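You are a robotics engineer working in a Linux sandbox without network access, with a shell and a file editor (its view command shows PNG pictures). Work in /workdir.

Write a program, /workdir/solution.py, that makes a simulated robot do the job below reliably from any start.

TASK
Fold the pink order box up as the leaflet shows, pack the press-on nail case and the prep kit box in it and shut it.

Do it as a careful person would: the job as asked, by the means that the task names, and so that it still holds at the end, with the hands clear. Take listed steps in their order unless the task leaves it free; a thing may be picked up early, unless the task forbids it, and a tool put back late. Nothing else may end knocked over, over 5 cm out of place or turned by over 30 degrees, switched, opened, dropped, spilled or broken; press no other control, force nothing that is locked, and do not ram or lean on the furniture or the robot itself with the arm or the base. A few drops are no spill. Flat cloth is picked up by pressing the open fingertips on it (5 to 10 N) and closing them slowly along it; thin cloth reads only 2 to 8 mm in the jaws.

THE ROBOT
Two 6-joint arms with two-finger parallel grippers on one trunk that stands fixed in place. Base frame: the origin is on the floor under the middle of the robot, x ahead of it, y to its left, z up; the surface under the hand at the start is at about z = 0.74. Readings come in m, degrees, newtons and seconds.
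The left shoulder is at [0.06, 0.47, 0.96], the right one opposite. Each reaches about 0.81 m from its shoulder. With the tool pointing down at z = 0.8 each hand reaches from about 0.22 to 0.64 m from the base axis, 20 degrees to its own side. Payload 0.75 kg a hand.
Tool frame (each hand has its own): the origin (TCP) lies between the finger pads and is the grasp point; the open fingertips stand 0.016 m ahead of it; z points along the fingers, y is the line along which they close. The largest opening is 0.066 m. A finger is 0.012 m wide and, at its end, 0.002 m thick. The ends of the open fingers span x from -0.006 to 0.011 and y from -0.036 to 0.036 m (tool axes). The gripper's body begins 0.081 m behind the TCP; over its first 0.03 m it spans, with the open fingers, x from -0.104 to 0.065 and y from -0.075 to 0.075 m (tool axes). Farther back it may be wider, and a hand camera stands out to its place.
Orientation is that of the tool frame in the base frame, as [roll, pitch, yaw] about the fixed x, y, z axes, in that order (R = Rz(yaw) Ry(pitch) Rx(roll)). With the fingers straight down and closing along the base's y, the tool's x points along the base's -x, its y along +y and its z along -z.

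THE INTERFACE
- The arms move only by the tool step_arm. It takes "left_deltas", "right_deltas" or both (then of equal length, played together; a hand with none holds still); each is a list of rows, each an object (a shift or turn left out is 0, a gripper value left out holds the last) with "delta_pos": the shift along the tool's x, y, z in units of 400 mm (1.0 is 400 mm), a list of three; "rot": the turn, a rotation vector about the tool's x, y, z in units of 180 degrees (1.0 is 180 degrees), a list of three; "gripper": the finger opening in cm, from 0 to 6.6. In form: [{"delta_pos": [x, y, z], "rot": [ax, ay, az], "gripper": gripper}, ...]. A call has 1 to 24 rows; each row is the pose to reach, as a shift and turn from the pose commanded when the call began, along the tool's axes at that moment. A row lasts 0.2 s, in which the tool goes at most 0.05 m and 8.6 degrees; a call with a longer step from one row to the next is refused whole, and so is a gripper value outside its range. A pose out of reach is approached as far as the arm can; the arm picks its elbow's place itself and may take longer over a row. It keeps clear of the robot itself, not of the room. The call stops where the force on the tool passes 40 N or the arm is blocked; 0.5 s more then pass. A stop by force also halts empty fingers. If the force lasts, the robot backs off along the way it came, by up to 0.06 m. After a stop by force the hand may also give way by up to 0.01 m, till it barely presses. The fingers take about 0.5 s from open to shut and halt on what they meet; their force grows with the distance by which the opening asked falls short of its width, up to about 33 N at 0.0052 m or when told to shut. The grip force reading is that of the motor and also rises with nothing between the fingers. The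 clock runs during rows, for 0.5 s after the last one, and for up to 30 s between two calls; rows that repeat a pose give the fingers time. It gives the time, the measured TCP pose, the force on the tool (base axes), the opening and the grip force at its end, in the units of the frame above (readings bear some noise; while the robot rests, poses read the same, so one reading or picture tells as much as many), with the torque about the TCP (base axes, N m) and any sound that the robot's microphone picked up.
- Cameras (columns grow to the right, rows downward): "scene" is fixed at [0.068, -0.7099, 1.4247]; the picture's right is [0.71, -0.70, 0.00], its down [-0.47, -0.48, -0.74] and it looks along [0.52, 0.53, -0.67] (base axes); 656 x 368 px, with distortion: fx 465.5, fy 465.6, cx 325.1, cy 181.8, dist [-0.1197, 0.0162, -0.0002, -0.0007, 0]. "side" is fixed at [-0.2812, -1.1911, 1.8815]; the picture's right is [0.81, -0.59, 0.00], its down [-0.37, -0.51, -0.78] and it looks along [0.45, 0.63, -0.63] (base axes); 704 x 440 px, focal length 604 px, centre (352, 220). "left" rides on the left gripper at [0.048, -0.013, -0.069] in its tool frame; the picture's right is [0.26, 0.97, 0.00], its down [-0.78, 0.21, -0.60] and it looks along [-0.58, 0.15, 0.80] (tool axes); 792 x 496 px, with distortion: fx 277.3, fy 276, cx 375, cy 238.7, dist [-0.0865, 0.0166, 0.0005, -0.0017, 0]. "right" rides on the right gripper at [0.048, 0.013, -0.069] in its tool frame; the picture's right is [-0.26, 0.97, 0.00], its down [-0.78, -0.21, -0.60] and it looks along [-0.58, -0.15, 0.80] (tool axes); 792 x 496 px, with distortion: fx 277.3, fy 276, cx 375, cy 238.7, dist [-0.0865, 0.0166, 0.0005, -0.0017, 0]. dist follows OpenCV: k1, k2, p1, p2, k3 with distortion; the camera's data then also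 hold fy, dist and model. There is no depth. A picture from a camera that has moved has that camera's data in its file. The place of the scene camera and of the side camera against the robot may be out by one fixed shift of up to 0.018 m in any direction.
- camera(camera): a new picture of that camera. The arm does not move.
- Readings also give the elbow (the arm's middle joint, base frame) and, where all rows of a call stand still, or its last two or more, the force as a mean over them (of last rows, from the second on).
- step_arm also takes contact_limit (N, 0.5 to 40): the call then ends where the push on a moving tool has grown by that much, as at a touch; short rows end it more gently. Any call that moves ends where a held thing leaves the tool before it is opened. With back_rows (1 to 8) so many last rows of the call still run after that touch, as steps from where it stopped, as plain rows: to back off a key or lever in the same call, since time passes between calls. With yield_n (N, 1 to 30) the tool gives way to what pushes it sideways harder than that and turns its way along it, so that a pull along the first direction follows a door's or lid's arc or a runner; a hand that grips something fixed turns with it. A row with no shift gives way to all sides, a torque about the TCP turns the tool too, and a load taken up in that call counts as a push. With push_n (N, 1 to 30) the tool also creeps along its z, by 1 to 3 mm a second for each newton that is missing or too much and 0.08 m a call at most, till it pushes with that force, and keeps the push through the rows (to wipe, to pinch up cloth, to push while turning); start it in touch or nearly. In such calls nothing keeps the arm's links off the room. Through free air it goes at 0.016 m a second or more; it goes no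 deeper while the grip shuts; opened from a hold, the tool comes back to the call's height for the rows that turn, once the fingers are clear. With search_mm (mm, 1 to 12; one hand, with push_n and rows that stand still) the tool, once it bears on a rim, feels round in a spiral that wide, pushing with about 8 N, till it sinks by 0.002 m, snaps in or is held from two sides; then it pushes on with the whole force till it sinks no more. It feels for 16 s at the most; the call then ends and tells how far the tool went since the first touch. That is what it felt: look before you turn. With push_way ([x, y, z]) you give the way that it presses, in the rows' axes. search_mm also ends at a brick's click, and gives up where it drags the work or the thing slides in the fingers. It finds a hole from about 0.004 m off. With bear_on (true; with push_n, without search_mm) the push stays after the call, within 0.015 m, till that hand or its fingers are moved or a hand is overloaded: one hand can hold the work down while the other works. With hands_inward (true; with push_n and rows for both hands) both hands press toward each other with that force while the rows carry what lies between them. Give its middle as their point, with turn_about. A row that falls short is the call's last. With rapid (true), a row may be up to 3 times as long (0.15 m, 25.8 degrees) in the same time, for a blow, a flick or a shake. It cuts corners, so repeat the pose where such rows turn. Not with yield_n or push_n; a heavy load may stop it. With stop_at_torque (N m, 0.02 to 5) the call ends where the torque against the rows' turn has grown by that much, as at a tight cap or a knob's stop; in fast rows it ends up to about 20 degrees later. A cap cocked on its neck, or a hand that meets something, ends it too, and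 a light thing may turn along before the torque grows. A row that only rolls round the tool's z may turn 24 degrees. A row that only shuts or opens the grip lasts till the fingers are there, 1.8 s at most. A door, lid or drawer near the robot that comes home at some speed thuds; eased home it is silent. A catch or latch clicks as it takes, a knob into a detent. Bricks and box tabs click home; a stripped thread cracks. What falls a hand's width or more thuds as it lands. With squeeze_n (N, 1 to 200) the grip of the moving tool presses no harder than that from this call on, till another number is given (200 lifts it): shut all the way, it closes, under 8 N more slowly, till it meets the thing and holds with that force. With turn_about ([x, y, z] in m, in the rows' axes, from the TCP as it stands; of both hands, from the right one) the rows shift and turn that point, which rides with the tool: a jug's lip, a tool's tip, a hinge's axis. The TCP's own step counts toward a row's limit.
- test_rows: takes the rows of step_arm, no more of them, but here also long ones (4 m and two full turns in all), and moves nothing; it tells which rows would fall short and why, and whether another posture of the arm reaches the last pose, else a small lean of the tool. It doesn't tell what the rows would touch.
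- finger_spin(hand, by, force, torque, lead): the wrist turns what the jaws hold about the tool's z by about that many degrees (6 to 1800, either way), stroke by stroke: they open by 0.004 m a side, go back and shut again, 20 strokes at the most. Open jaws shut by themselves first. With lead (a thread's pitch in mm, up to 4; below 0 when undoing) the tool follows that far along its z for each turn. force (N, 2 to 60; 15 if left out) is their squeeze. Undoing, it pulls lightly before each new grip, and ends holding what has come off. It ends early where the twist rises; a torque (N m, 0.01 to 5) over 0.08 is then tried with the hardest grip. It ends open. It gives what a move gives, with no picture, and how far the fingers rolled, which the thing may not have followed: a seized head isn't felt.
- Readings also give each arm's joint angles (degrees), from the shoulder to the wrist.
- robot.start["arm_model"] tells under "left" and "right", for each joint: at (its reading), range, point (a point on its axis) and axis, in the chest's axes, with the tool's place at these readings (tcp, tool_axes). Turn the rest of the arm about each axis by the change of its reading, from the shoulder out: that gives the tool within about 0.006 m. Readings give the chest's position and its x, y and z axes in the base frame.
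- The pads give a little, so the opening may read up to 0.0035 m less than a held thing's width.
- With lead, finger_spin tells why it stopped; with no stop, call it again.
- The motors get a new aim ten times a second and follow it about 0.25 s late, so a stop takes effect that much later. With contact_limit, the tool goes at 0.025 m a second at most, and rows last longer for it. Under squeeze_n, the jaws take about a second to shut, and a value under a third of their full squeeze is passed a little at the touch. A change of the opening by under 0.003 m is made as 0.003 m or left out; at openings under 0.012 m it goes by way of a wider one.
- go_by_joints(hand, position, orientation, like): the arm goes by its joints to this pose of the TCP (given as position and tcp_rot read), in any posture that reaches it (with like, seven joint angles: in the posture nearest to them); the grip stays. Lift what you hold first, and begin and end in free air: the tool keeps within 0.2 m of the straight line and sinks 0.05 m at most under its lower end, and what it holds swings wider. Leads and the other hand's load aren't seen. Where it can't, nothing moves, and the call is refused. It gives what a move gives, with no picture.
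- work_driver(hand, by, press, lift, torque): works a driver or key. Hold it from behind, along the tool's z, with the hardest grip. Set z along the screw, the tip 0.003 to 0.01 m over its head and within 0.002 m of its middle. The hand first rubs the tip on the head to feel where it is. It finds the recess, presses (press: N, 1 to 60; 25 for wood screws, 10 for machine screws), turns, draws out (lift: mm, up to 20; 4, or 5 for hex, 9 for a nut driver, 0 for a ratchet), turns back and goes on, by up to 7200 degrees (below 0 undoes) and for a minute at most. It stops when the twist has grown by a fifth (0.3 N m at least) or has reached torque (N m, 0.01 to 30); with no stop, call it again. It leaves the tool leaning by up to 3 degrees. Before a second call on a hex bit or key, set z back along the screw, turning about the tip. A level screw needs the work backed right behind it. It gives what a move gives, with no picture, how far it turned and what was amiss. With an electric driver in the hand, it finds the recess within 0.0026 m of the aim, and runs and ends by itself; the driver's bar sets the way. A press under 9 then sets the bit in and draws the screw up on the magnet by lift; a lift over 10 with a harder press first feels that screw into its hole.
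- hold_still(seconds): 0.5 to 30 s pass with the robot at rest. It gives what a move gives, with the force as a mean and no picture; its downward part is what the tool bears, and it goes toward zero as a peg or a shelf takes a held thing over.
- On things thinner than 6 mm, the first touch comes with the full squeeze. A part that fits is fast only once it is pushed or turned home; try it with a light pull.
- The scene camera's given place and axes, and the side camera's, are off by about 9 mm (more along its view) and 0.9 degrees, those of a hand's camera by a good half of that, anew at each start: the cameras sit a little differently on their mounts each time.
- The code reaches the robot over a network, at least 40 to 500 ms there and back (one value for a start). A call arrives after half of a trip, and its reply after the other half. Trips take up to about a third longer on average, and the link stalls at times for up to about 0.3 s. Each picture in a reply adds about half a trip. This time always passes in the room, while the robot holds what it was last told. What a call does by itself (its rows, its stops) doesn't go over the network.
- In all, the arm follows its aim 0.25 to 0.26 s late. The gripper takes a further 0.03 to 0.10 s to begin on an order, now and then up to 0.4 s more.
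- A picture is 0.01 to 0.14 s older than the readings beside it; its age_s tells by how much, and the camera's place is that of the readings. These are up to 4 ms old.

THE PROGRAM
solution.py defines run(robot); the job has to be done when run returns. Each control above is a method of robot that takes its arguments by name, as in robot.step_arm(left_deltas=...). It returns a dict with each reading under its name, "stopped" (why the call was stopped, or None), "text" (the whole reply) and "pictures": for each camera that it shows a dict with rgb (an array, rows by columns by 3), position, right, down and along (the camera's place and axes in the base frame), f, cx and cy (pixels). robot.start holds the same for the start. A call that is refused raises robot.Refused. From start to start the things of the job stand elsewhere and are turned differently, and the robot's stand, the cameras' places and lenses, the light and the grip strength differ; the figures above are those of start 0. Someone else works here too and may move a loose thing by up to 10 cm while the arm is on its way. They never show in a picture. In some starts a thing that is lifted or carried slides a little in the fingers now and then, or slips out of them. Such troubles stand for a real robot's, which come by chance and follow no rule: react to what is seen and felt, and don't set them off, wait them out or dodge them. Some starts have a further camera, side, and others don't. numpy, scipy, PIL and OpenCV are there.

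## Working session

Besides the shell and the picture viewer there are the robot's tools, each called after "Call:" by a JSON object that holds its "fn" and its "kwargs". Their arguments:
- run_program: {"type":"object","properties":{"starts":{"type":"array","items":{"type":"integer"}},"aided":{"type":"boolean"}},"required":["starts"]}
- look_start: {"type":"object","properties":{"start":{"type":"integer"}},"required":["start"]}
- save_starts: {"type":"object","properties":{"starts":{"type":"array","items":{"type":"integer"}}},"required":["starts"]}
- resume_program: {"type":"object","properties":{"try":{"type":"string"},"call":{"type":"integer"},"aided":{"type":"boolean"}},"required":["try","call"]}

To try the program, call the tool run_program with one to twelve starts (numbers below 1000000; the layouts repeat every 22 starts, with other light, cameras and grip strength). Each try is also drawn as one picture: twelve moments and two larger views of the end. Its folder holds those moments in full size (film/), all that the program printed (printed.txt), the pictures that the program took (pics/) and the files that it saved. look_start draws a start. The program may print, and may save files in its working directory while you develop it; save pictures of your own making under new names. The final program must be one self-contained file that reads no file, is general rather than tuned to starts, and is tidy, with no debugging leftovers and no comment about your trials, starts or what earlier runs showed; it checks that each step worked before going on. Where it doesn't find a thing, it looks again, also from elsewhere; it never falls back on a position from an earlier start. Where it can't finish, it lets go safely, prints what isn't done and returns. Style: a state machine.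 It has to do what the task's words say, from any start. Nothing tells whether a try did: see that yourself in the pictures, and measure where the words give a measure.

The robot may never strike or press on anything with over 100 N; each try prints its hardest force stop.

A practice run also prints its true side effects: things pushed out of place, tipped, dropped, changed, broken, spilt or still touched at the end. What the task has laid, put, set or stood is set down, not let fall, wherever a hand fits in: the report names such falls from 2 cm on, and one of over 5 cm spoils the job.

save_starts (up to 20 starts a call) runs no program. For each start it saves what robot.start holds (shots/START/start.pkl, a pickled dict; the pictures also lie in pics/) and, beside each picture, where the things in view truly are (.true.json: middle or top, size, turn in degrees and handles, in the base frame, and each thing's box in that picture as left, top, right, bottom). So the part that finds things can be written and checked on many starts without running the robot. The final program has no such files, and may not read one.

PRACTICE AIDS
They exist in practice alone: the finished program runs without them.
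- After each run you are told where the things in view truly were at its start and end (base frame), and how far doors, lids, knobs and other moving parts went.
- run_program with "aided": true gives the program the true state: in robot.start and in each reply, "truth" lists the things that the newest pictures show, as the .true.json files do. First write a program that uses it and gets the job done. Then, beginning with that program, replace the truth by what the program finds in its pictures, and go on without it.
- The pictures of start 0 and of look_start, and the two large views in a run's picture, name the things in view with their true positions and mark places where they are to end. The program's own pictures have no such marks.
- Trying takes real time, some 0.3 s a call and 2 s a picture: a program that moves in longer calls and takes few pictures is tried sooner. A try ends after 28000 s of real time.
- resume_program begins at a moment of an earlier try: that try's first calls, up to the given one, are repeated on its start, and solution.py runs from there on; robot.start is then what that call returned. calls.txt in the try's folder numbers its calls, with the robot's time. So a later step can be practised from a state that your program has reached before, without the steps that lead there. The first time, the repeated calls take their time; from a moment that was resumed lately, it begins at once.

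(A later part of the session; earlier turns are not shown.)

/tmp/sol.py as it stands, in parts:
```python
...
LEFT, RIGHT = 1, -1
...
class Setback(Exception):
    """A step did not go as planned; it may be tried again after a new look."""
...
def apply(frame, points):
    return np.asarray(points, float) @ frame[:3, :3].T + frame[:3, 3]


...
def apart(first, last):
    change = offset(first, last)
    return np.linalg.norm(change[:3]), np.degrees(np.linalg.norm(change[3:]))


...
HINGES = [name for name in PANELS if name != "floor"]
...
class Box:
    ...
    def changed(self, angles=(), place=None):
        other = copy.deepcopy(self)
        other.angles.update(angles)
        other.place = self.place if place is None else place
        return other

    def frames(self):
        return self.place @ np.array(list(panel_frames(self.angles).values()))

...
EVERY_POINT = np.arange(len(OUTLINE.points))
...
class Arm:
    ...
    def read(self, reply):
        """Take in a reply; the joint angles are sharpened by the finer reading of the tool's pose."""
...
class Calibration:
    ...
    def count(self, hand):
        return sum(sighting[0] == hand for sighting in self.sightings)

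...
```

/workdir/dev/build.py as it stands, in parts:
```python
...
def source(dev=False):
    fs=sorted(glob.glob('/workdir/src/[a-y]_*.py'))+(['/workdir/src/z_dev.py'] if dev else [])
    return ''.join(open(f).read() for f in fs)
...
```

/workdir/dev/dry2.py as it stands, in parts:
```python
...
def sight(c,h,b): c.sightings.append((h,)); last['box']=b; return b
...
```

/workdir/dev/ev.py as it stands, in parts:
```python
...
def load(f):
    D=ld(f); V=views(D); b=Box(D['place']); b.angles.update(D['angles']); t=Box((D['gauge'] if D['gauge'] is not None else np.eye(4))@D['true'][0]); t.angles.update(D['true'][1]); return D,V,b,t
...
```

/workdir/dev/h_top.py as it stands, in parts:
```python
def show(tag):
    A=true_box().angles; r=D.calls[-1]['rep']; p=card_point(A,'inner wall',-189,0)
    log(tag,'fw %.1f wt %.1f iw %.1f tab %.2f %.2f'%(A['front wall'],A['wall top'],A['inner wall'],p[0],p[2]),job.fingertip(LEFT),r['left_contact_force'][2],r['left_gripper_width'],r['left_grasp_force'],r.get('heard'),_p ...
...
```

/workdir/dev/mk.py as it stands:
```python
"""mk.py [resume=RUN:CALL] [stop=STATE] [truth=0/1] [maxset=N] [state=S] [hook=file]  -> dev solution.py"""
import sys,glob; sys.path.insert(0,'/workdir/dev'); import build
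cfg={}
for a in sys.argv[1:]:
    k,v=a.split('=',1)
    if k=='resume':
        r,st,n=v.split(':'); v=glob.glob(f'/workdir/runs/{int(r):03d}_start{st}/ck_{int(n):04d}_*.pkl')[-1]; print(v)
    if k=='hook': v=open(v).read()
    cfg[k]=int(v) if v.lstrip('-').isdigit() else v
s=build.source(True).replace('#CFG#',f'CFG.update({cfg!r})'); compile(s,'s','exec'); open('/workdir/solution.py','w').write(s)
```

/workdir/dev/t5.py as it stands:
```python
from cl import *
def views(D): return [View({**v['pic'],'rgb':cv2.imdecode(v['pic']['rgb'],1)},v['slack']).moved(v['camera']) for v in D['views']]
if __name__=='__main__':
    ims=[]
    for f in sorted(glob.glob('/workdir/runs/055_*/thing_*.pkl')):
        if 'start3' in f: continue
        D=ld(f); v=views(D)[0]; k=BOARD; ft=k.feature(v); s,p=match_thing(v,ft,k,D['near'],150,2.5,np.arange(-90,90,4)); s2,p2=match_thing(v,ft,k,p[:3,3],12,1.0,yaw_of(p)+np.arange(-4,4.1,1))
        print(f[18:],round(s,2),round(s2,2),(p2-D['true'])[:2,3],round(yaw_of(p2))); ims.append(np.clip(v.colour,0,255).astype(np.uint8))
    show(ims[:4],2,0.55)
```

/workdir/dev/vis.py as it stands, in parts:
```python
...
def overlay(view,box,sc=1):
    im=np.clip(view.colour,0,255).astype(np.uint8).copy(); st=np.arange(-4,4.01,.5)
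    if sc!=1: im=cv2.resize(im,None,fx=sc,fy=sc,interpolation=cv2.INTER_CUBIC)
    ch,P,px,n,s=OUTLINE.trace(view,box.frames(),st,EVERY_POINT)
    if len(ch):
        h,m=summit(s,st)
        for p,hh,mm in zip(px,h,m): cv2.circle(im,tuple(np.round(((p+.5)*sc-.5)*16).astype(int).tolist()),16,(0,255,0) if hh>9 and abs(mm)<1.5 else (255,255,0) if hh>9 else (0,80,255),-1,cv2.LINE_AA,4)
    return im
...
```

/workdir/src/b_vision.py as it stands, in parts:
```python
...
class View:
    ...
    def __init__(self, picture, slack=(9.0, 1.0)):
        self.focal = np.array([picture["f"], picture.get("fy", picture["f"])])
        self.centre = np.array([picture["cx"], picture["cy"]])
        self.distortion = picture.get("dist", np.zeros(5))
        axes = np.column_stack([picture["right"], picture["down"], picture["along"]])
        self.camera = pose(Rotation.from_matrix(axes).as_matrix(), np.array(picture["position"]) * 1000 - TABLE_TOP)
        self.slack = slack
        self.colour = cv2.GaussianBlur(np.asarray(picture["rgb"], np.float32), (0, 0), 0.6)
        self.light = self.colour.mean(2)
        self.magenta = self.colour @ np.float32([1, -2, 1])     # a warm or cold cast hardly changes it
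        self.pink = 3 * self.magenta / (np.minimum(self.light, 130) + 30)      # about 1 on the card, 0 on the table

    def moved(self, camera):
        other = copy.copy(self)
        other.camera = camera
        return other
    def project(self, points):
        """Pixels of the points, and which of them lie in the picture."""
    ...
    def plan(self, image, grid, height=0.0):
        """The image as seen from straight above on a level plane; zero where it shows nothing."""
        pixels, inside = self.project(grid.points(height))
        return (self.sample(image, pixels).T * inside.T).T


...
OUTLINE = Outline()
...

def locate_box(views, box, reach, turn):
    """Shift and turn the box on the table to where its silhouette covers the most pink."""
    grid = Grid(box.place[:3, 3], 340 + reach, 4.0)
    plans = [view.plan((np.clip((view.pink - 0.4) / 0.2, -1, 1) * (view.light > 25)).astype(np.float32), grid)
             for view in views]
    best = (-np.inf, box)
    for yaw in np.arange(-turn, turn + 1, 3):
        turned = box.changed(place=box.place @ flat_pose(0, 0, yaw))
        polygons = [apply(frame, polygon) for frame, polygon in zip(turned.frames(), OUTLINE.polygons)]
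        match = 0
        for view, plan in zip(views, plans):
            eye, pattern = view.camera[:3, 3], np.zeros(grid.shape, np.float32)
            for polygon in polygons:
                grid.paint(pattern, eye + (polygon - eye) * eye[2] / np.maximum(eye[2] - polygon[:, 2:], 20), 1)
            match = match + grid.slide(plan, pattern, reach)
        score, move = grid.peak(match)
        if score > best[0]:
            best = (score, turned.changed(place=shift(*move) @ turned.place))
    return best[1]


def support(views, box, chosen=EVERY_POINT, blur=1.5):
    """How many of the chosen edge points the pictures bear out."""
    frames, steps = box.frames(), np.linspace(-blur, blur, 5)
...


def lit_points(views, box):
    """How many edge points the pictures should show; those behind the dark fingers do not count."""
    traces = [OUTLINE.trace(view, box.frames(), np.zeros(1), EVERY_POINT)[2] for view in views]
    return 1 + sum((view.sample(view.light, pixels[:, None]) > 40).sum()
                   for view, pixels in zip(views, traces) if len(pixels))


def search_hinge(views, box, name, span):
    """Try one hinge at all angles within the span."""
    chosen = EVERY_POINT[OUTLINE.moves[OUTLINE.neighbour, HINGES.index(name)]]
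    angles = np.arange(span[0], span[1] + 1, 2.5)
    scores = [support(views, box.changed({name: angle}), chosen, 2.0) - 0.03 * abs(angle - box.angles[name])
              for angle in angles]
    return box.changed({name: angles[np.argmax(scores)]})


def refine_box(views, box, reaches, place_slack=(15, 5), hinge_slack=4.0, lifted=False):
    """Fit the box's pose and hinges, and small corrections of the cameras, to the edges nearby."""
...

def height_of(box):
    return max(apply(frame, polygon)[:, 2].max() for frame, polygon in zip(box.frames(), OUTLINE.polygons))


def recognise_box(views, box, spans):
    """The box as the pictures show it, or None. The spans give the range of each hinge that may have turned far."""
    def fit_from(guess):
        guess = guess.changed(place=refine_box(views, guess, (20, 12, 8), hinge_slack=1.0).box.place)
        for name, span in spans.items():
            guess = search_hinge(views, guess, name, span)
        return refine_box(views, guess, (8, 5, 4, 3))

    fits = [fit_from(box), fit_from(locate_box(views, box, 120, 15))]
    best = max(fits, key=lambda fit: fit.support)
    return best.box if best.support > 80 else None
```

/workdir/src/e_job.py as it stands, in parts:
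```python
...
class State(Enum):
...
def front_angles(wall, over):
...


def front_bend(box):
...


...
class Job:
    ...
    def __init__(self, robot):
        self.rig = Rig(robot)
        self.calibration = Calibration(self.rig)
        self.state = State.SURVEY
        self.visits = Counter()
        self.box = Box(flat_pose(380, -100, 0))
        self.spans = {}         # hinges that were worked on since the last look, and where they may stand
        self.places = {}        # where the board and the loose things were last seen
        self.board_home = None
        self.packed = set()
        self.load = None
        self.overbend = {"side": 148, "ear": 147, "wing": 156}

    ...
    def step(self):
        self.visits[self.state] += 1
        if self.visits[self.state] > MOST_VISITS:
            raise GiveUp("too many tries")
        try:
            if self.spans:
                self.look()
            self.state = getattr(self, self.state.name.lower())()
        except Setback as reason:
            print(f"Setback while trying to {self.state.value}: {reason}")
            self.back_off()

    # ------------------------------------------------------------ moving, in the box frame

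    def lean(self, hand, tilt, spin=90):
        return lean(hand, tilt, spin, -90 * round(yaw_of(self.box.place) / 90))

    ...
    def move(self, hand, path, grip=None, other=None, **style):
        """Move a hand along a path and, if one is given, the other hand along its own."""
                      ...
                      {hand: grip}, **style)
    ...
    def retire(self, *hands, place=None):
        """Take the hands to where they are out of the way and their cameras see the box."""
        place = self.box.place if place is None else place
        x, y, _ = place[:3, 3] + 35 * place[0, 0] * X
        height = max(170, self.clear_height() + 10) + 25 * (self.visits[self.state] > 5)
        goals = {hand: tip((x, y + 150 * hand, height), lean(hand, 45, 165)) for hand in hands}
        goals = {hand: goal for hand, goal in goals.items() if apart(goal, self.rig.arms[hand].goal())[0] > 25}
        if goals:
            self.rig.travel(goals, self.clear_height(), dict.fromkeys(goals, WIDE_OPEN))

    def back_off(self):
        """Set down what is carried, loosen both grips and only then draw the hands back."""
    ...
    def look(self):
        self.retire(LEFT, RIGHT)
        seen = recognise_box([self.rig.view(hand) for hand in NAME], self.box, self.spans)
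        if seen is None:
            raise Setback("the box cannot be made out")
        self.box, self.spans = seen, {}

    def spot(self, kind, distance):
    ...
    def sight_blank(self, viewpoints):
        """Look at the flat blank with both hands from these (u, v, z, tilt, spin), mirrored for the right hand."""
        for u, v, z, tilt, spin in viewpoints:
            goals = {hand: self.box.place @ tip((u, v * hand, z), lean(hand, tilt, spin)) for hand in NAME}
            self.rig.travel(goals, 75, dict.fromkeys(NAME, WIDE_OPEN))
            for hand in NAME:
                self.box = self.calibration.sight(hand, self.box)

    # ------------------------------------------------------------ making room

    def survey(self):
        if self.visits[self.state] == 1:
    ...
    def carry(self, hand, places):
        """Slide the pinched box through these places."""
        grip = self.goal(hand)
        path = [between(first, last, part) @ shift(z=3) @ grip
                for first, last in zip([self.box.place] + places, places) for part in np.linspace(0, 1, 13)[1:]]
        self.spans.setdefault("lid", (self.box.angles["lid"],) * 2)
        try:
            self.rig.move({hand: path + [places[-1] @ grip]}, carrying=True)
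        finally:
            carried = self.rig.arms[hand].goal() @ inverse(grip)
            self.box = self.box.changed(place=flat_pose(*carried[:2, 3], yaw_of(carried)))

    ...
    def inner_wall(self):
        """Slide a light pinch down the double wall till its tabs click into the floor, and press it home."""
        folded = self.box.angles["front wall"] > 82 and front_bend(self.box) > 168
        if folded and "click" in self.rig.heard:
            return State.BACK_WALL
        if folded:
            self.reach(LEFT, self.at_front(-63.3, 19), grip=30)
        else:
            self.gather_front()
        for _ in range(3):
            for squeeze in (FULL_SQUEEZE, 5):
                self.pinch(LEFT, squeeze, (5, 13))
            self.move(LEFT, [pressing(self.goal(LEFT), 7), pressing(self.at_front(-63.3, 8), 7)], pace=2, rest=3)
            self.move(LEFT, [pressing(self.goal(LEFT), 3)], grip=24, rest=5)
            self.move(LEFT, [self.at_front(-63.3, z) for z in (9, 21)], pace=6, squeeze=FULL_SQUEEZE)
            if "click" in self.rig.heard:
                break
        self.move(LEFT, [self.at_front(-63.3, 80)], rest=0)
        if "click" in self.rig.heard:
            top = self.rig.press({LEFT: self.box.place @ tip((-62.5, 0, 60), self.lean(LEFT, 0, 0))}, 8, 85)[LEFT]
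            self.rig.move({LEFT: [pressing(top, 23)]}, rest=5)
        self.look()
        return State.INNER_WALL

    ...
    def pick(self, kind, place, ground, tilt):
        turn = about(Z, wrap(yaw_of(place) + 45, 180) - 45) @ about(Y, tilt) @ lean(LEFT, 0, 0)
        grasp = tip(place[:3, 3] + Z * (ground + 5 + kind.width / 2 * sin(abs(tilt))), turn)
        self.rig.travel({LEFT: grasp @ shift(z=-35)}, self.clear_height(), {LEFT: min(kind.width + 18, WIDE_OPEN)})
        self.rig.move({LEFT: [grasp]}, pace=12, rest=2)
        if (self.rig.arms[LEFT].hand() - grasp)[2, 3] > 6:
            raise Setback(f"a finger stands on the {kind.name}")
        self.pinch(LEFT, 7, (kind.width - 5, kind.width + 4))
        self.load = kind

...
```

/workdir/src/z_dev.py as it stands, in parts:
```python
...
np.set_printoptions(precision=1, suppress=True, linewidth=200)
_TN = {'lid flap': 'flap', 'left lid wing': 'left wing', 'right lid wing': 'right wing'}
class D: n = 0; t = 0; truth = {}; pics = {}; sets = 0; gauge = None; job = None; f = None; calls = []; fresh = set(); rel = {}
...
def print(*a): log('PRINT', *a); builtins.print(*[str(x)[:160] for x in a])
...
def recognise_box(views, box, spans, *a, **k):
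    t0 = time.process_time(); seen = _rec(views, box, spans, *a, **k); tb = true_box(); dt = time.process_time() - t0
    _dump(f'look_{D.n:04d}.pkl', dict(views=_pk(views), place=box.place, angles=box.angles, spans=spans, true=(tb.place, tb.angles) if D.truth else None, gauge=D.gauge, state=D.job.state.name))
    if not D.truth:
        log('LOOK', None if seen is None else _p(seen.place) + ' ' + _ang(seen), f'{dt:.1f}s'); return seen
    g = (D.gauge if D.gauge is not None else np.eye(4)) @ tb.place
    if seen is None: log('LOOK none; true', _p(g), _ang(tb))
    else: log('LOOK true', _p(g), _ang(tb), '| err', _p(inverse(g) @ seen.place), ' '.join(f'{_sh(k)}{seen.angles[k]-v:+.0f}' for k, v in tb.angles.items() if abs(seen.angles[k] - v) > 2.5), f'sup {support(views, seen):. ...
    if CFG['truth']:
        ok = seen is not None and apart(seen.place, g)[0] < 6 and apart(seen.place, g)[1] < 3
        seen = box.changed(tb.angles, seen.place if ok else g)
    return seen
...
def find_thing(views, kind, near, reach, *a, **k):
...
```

View /workdir/v.png

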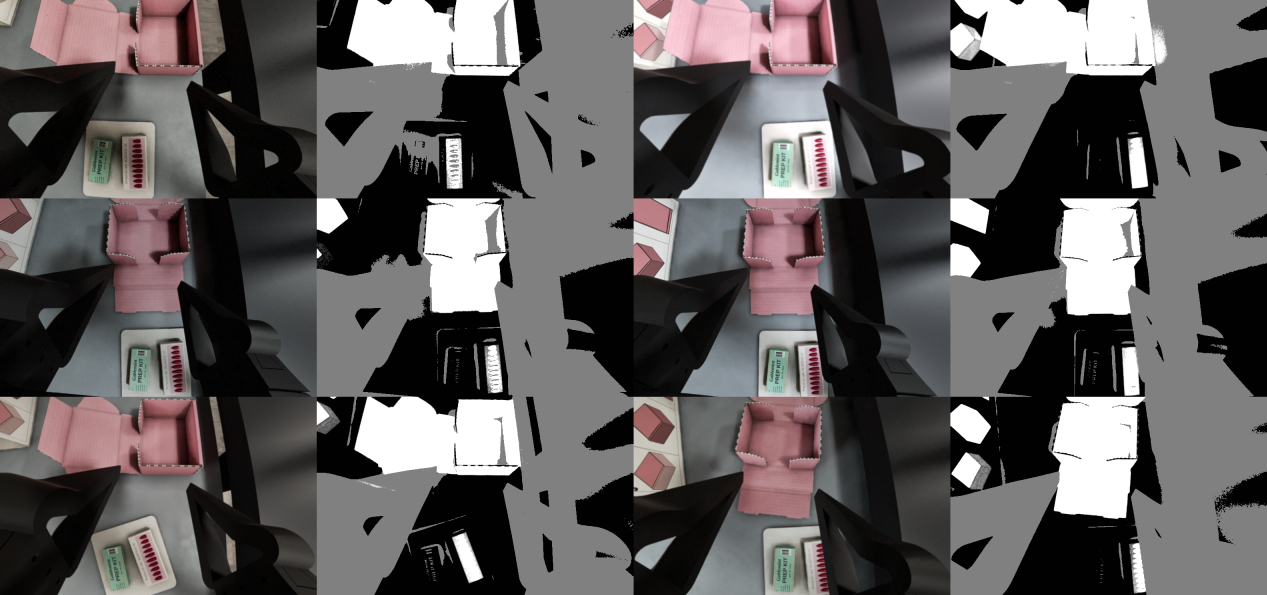

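```bash
cd /workdir; python3 - <<'E'
p='src/b_vision.py'; s=open(p).read()
s=s.replace("""      # about 1 on the card, 0 on the table
""","""      # about 1 on the card, 0 on the table
        card = np.clip((self.pink - 0.4) / 0.2, -1, 1) * (self.light > 25)
        lit = self.light > 0.45 * np.average(self.light, weights=(card > 0.9) + 1e-6)
        self.card = (card * (lit | (card > 0))).astype(np.float32)      # 1 on the card, -1 off it, 0 on the dark fingers
""")
s=s.replace("""    plans = [view.plan((np.clip((view.pink - 0.4) / 0.2, -1, 1) * (view.light > 25)).astype(np.float32), grid)
             for view in views]
""","""    plans = [view.plan(view.card, grid) for view in views]
""")
s=s.replace("""        polygons = [apply(frame, polygon) for frame, polygon in zip(turned.frames(), OUTLINE.polygons)]
        match = 0
""","""        polygons, match = polygons_of(turned), 0
""")
s=s.replace('''def locate_box(views''','''def polygons_of(box):
    return [apply(frame, polygon) for frame, polygon in zip(box.frames(), OUTLINE.polygons)]


def height_of(box):
    return np.vstack(polygons_of(box))[:, 2].max()


def locate_box(views''')
s=s.replace('''def height_of(box):
    return max(apply(frame, polygon)[:, 2].max() for frame, polygon in zip(box.frames(), OUTLINE.polygons))


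''','')
s=s.replace('''def lit_points(''','''def coverage(views, box):
    """How much pink, less how much else, lies within the box's silhouette; weighted to compare with its support."""
    polygons, total = polygons_of(box), 0.0
    for view in views:
        card = view.card[::3, ::3]
        silhouette = np.zeros(card.shape, np.uint8)
        corners = np.round(np.clip(view.project(np.vstack(polygons))[0], -3000, 3000) * 16 / 3).astype(np.int32)
        for polygon in np.split(corners, np.cumsum([len(polygon) for polygon in polygons])[:-1]):
            cv2.fillConvexPoly(silhouette, polygon, 1, shift=4)
        total += card[silhouette > 0].sum()
    return total / 8


def lit_points(''')
s=s.replace('''    scores = [support(views, box.changed({name: angle}), chosen, 2.0) - 0.03 * abs(angle - box.angles[name])
              for angle in angles]
    return box.changed({name: angles[np.argmax(scores)]})
''','''    return max((box.changed({name: angle}) for angle in angles),
               key=lambda other: support(views, other, chosen, 2.0) + coverage(views, other)
               - 0.03 * abs(other.angles[name] - box.angles[name]))
''')
i=s.index('def recognise_box')
s=s[:i]+'''def recognise_box(views, box, spans):
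    """The box as the pictures show it, or None. The spans give the range of each hinge that may have turned far."""
    def merit(fit):
        return fit.support + coverage(fit.views, fit.box)

    def fit_from(guess):
        rough = [refine_box(views, start, (20, 12, 8), hinge_slack=1.0)
                 for start in (guess, locate_box(views, guess, 120, 15))]
        guess = guess.changed(place=max(rough, key=merit).box.place)
        for name, span in [*spans.items()] * 2:
            guess = search_hinge(views, guess, name, span)
        return refine_box(views, guess, (8, 5, 4, 3))

    guesses = [box.changed({name: part * box.angles[name] for name in spans}) for part in (1, 0.5, 0)]
    best = max(map(fit_from, guesses if spans else [box]), key=merit)
    return best.box if best.share > 0.45 and best.support > 120 else None
'''
open(p,'w').write(s)
E
cd dev; time python3 ev2.py '056_start[03]' '056_start12' '057*' | tail -n +12
```

```text
front wall   10 n  3 mean +0.8 sd 1.2 [-1.0 +1.7]
front wall   70 n 18 mean +0.5 sd 1.5 [-1.4 +3.3]
inner wall  -40 n 22 mean +2.2 sd 8.3 [-2.7 +27.9]
inner wall   70 n 18 mean -12.0 sd 26.8 [-100.1 +2.9]
lid         -40 n 38 mean +0.4 sd 0.8 [-1.4 +2.0]
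lid          70 n  2 mean -1.5 sd 0.4 [-1.9 -1.1]
side        -40 n  5 mean -0.8 sd 0.5 [-1.5 -0.1]
side         70 n 75 mean -0.1 sd 0.7 [-2.0 +1.3]
wall top    -40 n 19 mean -0.5 sd 0.8 [-2.9 +0.7]
wall top     10 n  4 mean -27.5 sd 5.5 [-36.8 -23.2]
wall top     70 n 17 mean -3.8 sd 8.4 [-35.8 +6.8]
wing        -40 n 65 mean +0.3 sd 0.8 [-1.6 +2.7]
wing         70 n 15 mean -0.0 sd 0.7 [-1.5 +0.9]
056/0/283 WINGS claim ['rw']: rw+31
056/0/283 WINGS claim ['bw', 'lid', 'f']: lid+15 f-40
056/0/299 WINGS claim ['bw', 'lid', 'f']: f-33
056/0/315 WINGS claim ['bw', 'lid', 'f']: f-46
056/12/221 WINGS claim ['lw']: lw+74
056/12/236 WINGS claim ['bw', 'lid', 'f']: bw-14 lid+22 f-40
056/12/252 WINGS claim ['bw', 'lid', 'f']: bw-13 lid+22 f-39
056/3/264 WINGS claim ['bw', 'lid', 'f']: f-35
056/3/280 WINGS claim ['bw', 'lid', 'f']: f-55
real	4m2.229s
user	7m45.724s
sys	0m0.570s
```

```bash
cd /workdir/dev; time python3 ev.py 10 '056*' '06*' | cut -c1-110; cat > o14.py <<'E'
from ev import *
D,V,b,t=load('/workdir/runs/056_start12/look_0221.pkl'); t=refine_box(V,t,(8,5,4,3),hinge_slack=1).box; name='left wing'
chosen = EVERY_POINT[OUTLINE.moves[OUTLINE.neighbour, HINGES.index(name)]]
c0=coverage(V,t)
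for a in range(-5,105,10):
    o=t.changed({name:a}); print(a,[round(support([v],o,chosen,2.0)) for v in V],round(coverage(V,o)-c0))
show([overlay(v,o)[:250,50:750] for v in V for o in (t,t.changed({name:74}))])
E
python3 o14.py
```

```text
056/0/248 INNER_ p(0.7 1.2 -0.1) sup 429 0.69 5.4s lfe-7 rfe-6 over-93
056/12/186 INNER_ p(0.1 -0.3 -0.6) sup 464 0.71 6.2s lfe-6 rfe-7 over-88
056/16/235 INNER_ p(0.3 0.2 -0.3) sup 439 0.72 5.8s lfe-6 rfe-6 over-93
056/3/213 INNER_ p(1.1 2.1 -0.8) sup 452 0.71 5.7s lfe-7 rfe-7 over-89
056/7/230 INNER_ p(0.4 0.7 -0.2) sup 476 0.73 6.1s lfe-7 rfe-6 over-90
061/10/238 INNER_ p(0.3 -0.1 -0.3) sup 460 0.73 6.1s lfe-7 rfe-6 over-90
062/10/251 INNER_ p(0.1 -0.2 -0.6) sup 466 0.72 5.4s lfe-11 rfe-7 over-90
83 looks
-5 [0, 1] 0
5 [0, 0] 0
15 [0, 0] 0
25 [0, 0] 0
35 [0, 0] 0
45 [0, 0] 0
55 [0, 0] 0
65 [0, 0] 0
75 [4, 0] 0
85 [0, 0] 0
95 [0, 0] 0
real	2m47.585s
user	5m8.861s
sys	0m0.873s
```

View /workdir/v.png

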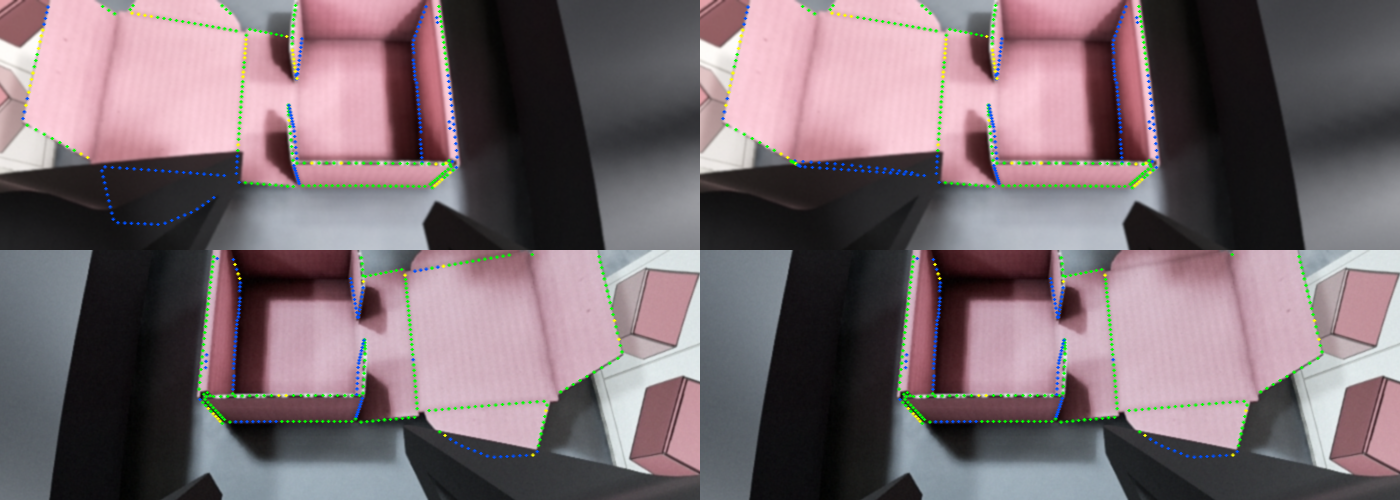

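```bash
cd /workdir; python3 - <<'E'
p='src/e_job.py'; s=open(p).read()
def rep(a,b,n=1):
    global s
    assert s.count(a)==n,(a,s.count(a)); s=s.replace(a,b)
rep("""        self.spans = {}         # hinges that were worked on since the last look, and where they may stand
""","""        self.spans = {}         # hinges that were worked on since the last look, and where they may stand
        self.unsure = False     # whether the box has to be looked at before anything else
""")
rep("""            if self.spans:
                self.look()
""","""            if self.unsure:
                self.look()
""")
rep("""            print(f"Setback while trying to {self.state.value}: {reason}")
            self.back_off()
""","""            print(f"Setback while trying to {self.state.value}: {reason}")
            self.back_off()
            if self.state in (State.SURVEY, State.CLEAR_TABLE, State.FETCH_BLANK):
                self.state = State.SURVEY
            else:
                self.unsure = True
""")
rep("""        x, y, _ = place[:3, 3] + 35 * place[0, 0] * X
""","""        x, y, _ = place[:3, 3] + (130 if self.state is State.WINGS else 35) * place[0, 0] * X
""")
rep("""        self.box, self.spans = seen, {}
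""","""        if seen.angles["front wall"] > 82:      # only with its inner wall down does the front wall stay upright
            seen = seen.changed(front_angles(90, 180))
        self.box, self.spans, self.unsure = seen, {}, False
""")
rep("""        self.spans.setdefault("lid", (self.box.angles["lid"],) * 2)
""","")
rep("""        folded = self.box.angles["front wall"] > 82 and front_bend(self.box) > 168
""","""        folded = self.box.angles["front wall"] > 82
""")
rep("""        for u, v, z, tilt, spin in viewpoints:
""","""        before = len(self.calibration.sightings)
        for u, v, z, tilt, spin in viewpoints:
""")
rep("""                self.box = self.calibration.sight(hand, self.box)

""","""                self.box = self.calibration.sight(hand, self.box)
        if len(self.calibration.sightings) == before:
            raise Setback("the blank is not where it should be")

""")
rep("""        self.rig.move({LEFT: [grasp]}, pace=12, rest=2)
""","""        seen = find_thing([self.rig.view(LEFT)], kind, place[:3, 3], 40)
        if seen is None or apart(seen, place)[0] > 12:
            raise Setback(f"the {kind.name} is no longer where it was")
        self.rig.move({LEFT: [grasp]}, pace=12, rest=2)
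""")
open(p,'w').write(s)
p='src/z_dev.py'; s=open(p).read()
rep("f'sup {support(views, seen):.0f} {dt:.1f}s'","f'sup {support(views, seen):.0f}/{lit_points(views, seen)} {dt:.1f}s'")
open(p,'w').write(s)
E
cd dev; timeout 500 python3 dry2.py 3 2>&1 | tail -15
```

```text
The box is folded, packed and shut.
EARS:ears1354/fold_ear1369/reach1065 rf-:lid=1 lf+:inner=1 rf+:lid=1 lf-:inner=1 lrail:slab=2
EARS:ears1354/fold_ear1372 lrail:slab=2 rrail:slab=2
EARS:ears1355/look1130/retire1099 rf-:lid=1 lf+:inner=1 rf+:lid=1 lf-:inner=1
FRONT_WALL:front_wall1399/reach1065/travel891 rf+:sideR=2 rf-:sideR=2
FRONT_WALL:front_wall1404/hold_down1089/press897 lf+:inner=1
INNER_WALL:inner_wall1436/gather_front1418/reach1065 rf-:back=1 rf+:back=1
INNER_WALL:inner_wall1447/press897/travel891 rf-:back=1 rf+:back=1
INNER_WALL:inner_wall1449/look1130/retire1099 lf+:top=1 lf-:top=1 rf-:back=1 rf+:back=1 lf+:front=2
WINGS:wings1506/turn_by_front1461/carry1320 lrail:slab=5
WINGS:wings1506/turn_by_front1462/let_go1083 lrail:slab=5
SHUT:shut1591/turn_by_front1460/grip_front1453 lrail:slab=5
SHUT:shut1593/raise_lid1612/reach1065 lf+:front=-1 lf-:inner=-1 lf+:top=2 lf-:top=2 lf+:inner=6
{'SURVEY': 14, 'CLEAR_TABLE': 24, 'FETCH_BLANK': 50, 'SIDES': 140, 'EARS': 178, 'FRONT_WALL': 51, 'INNER_WALL': 68, 'BACK_WALL': 58, 'WINGS': 123, 'PACK': 54, 'SHUT': 107, 'TIDY': 41} 908
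```

```bash
cd /workdir; python3 dev/mk.py truth=0 maxset=7
```

```text
(no output)
```

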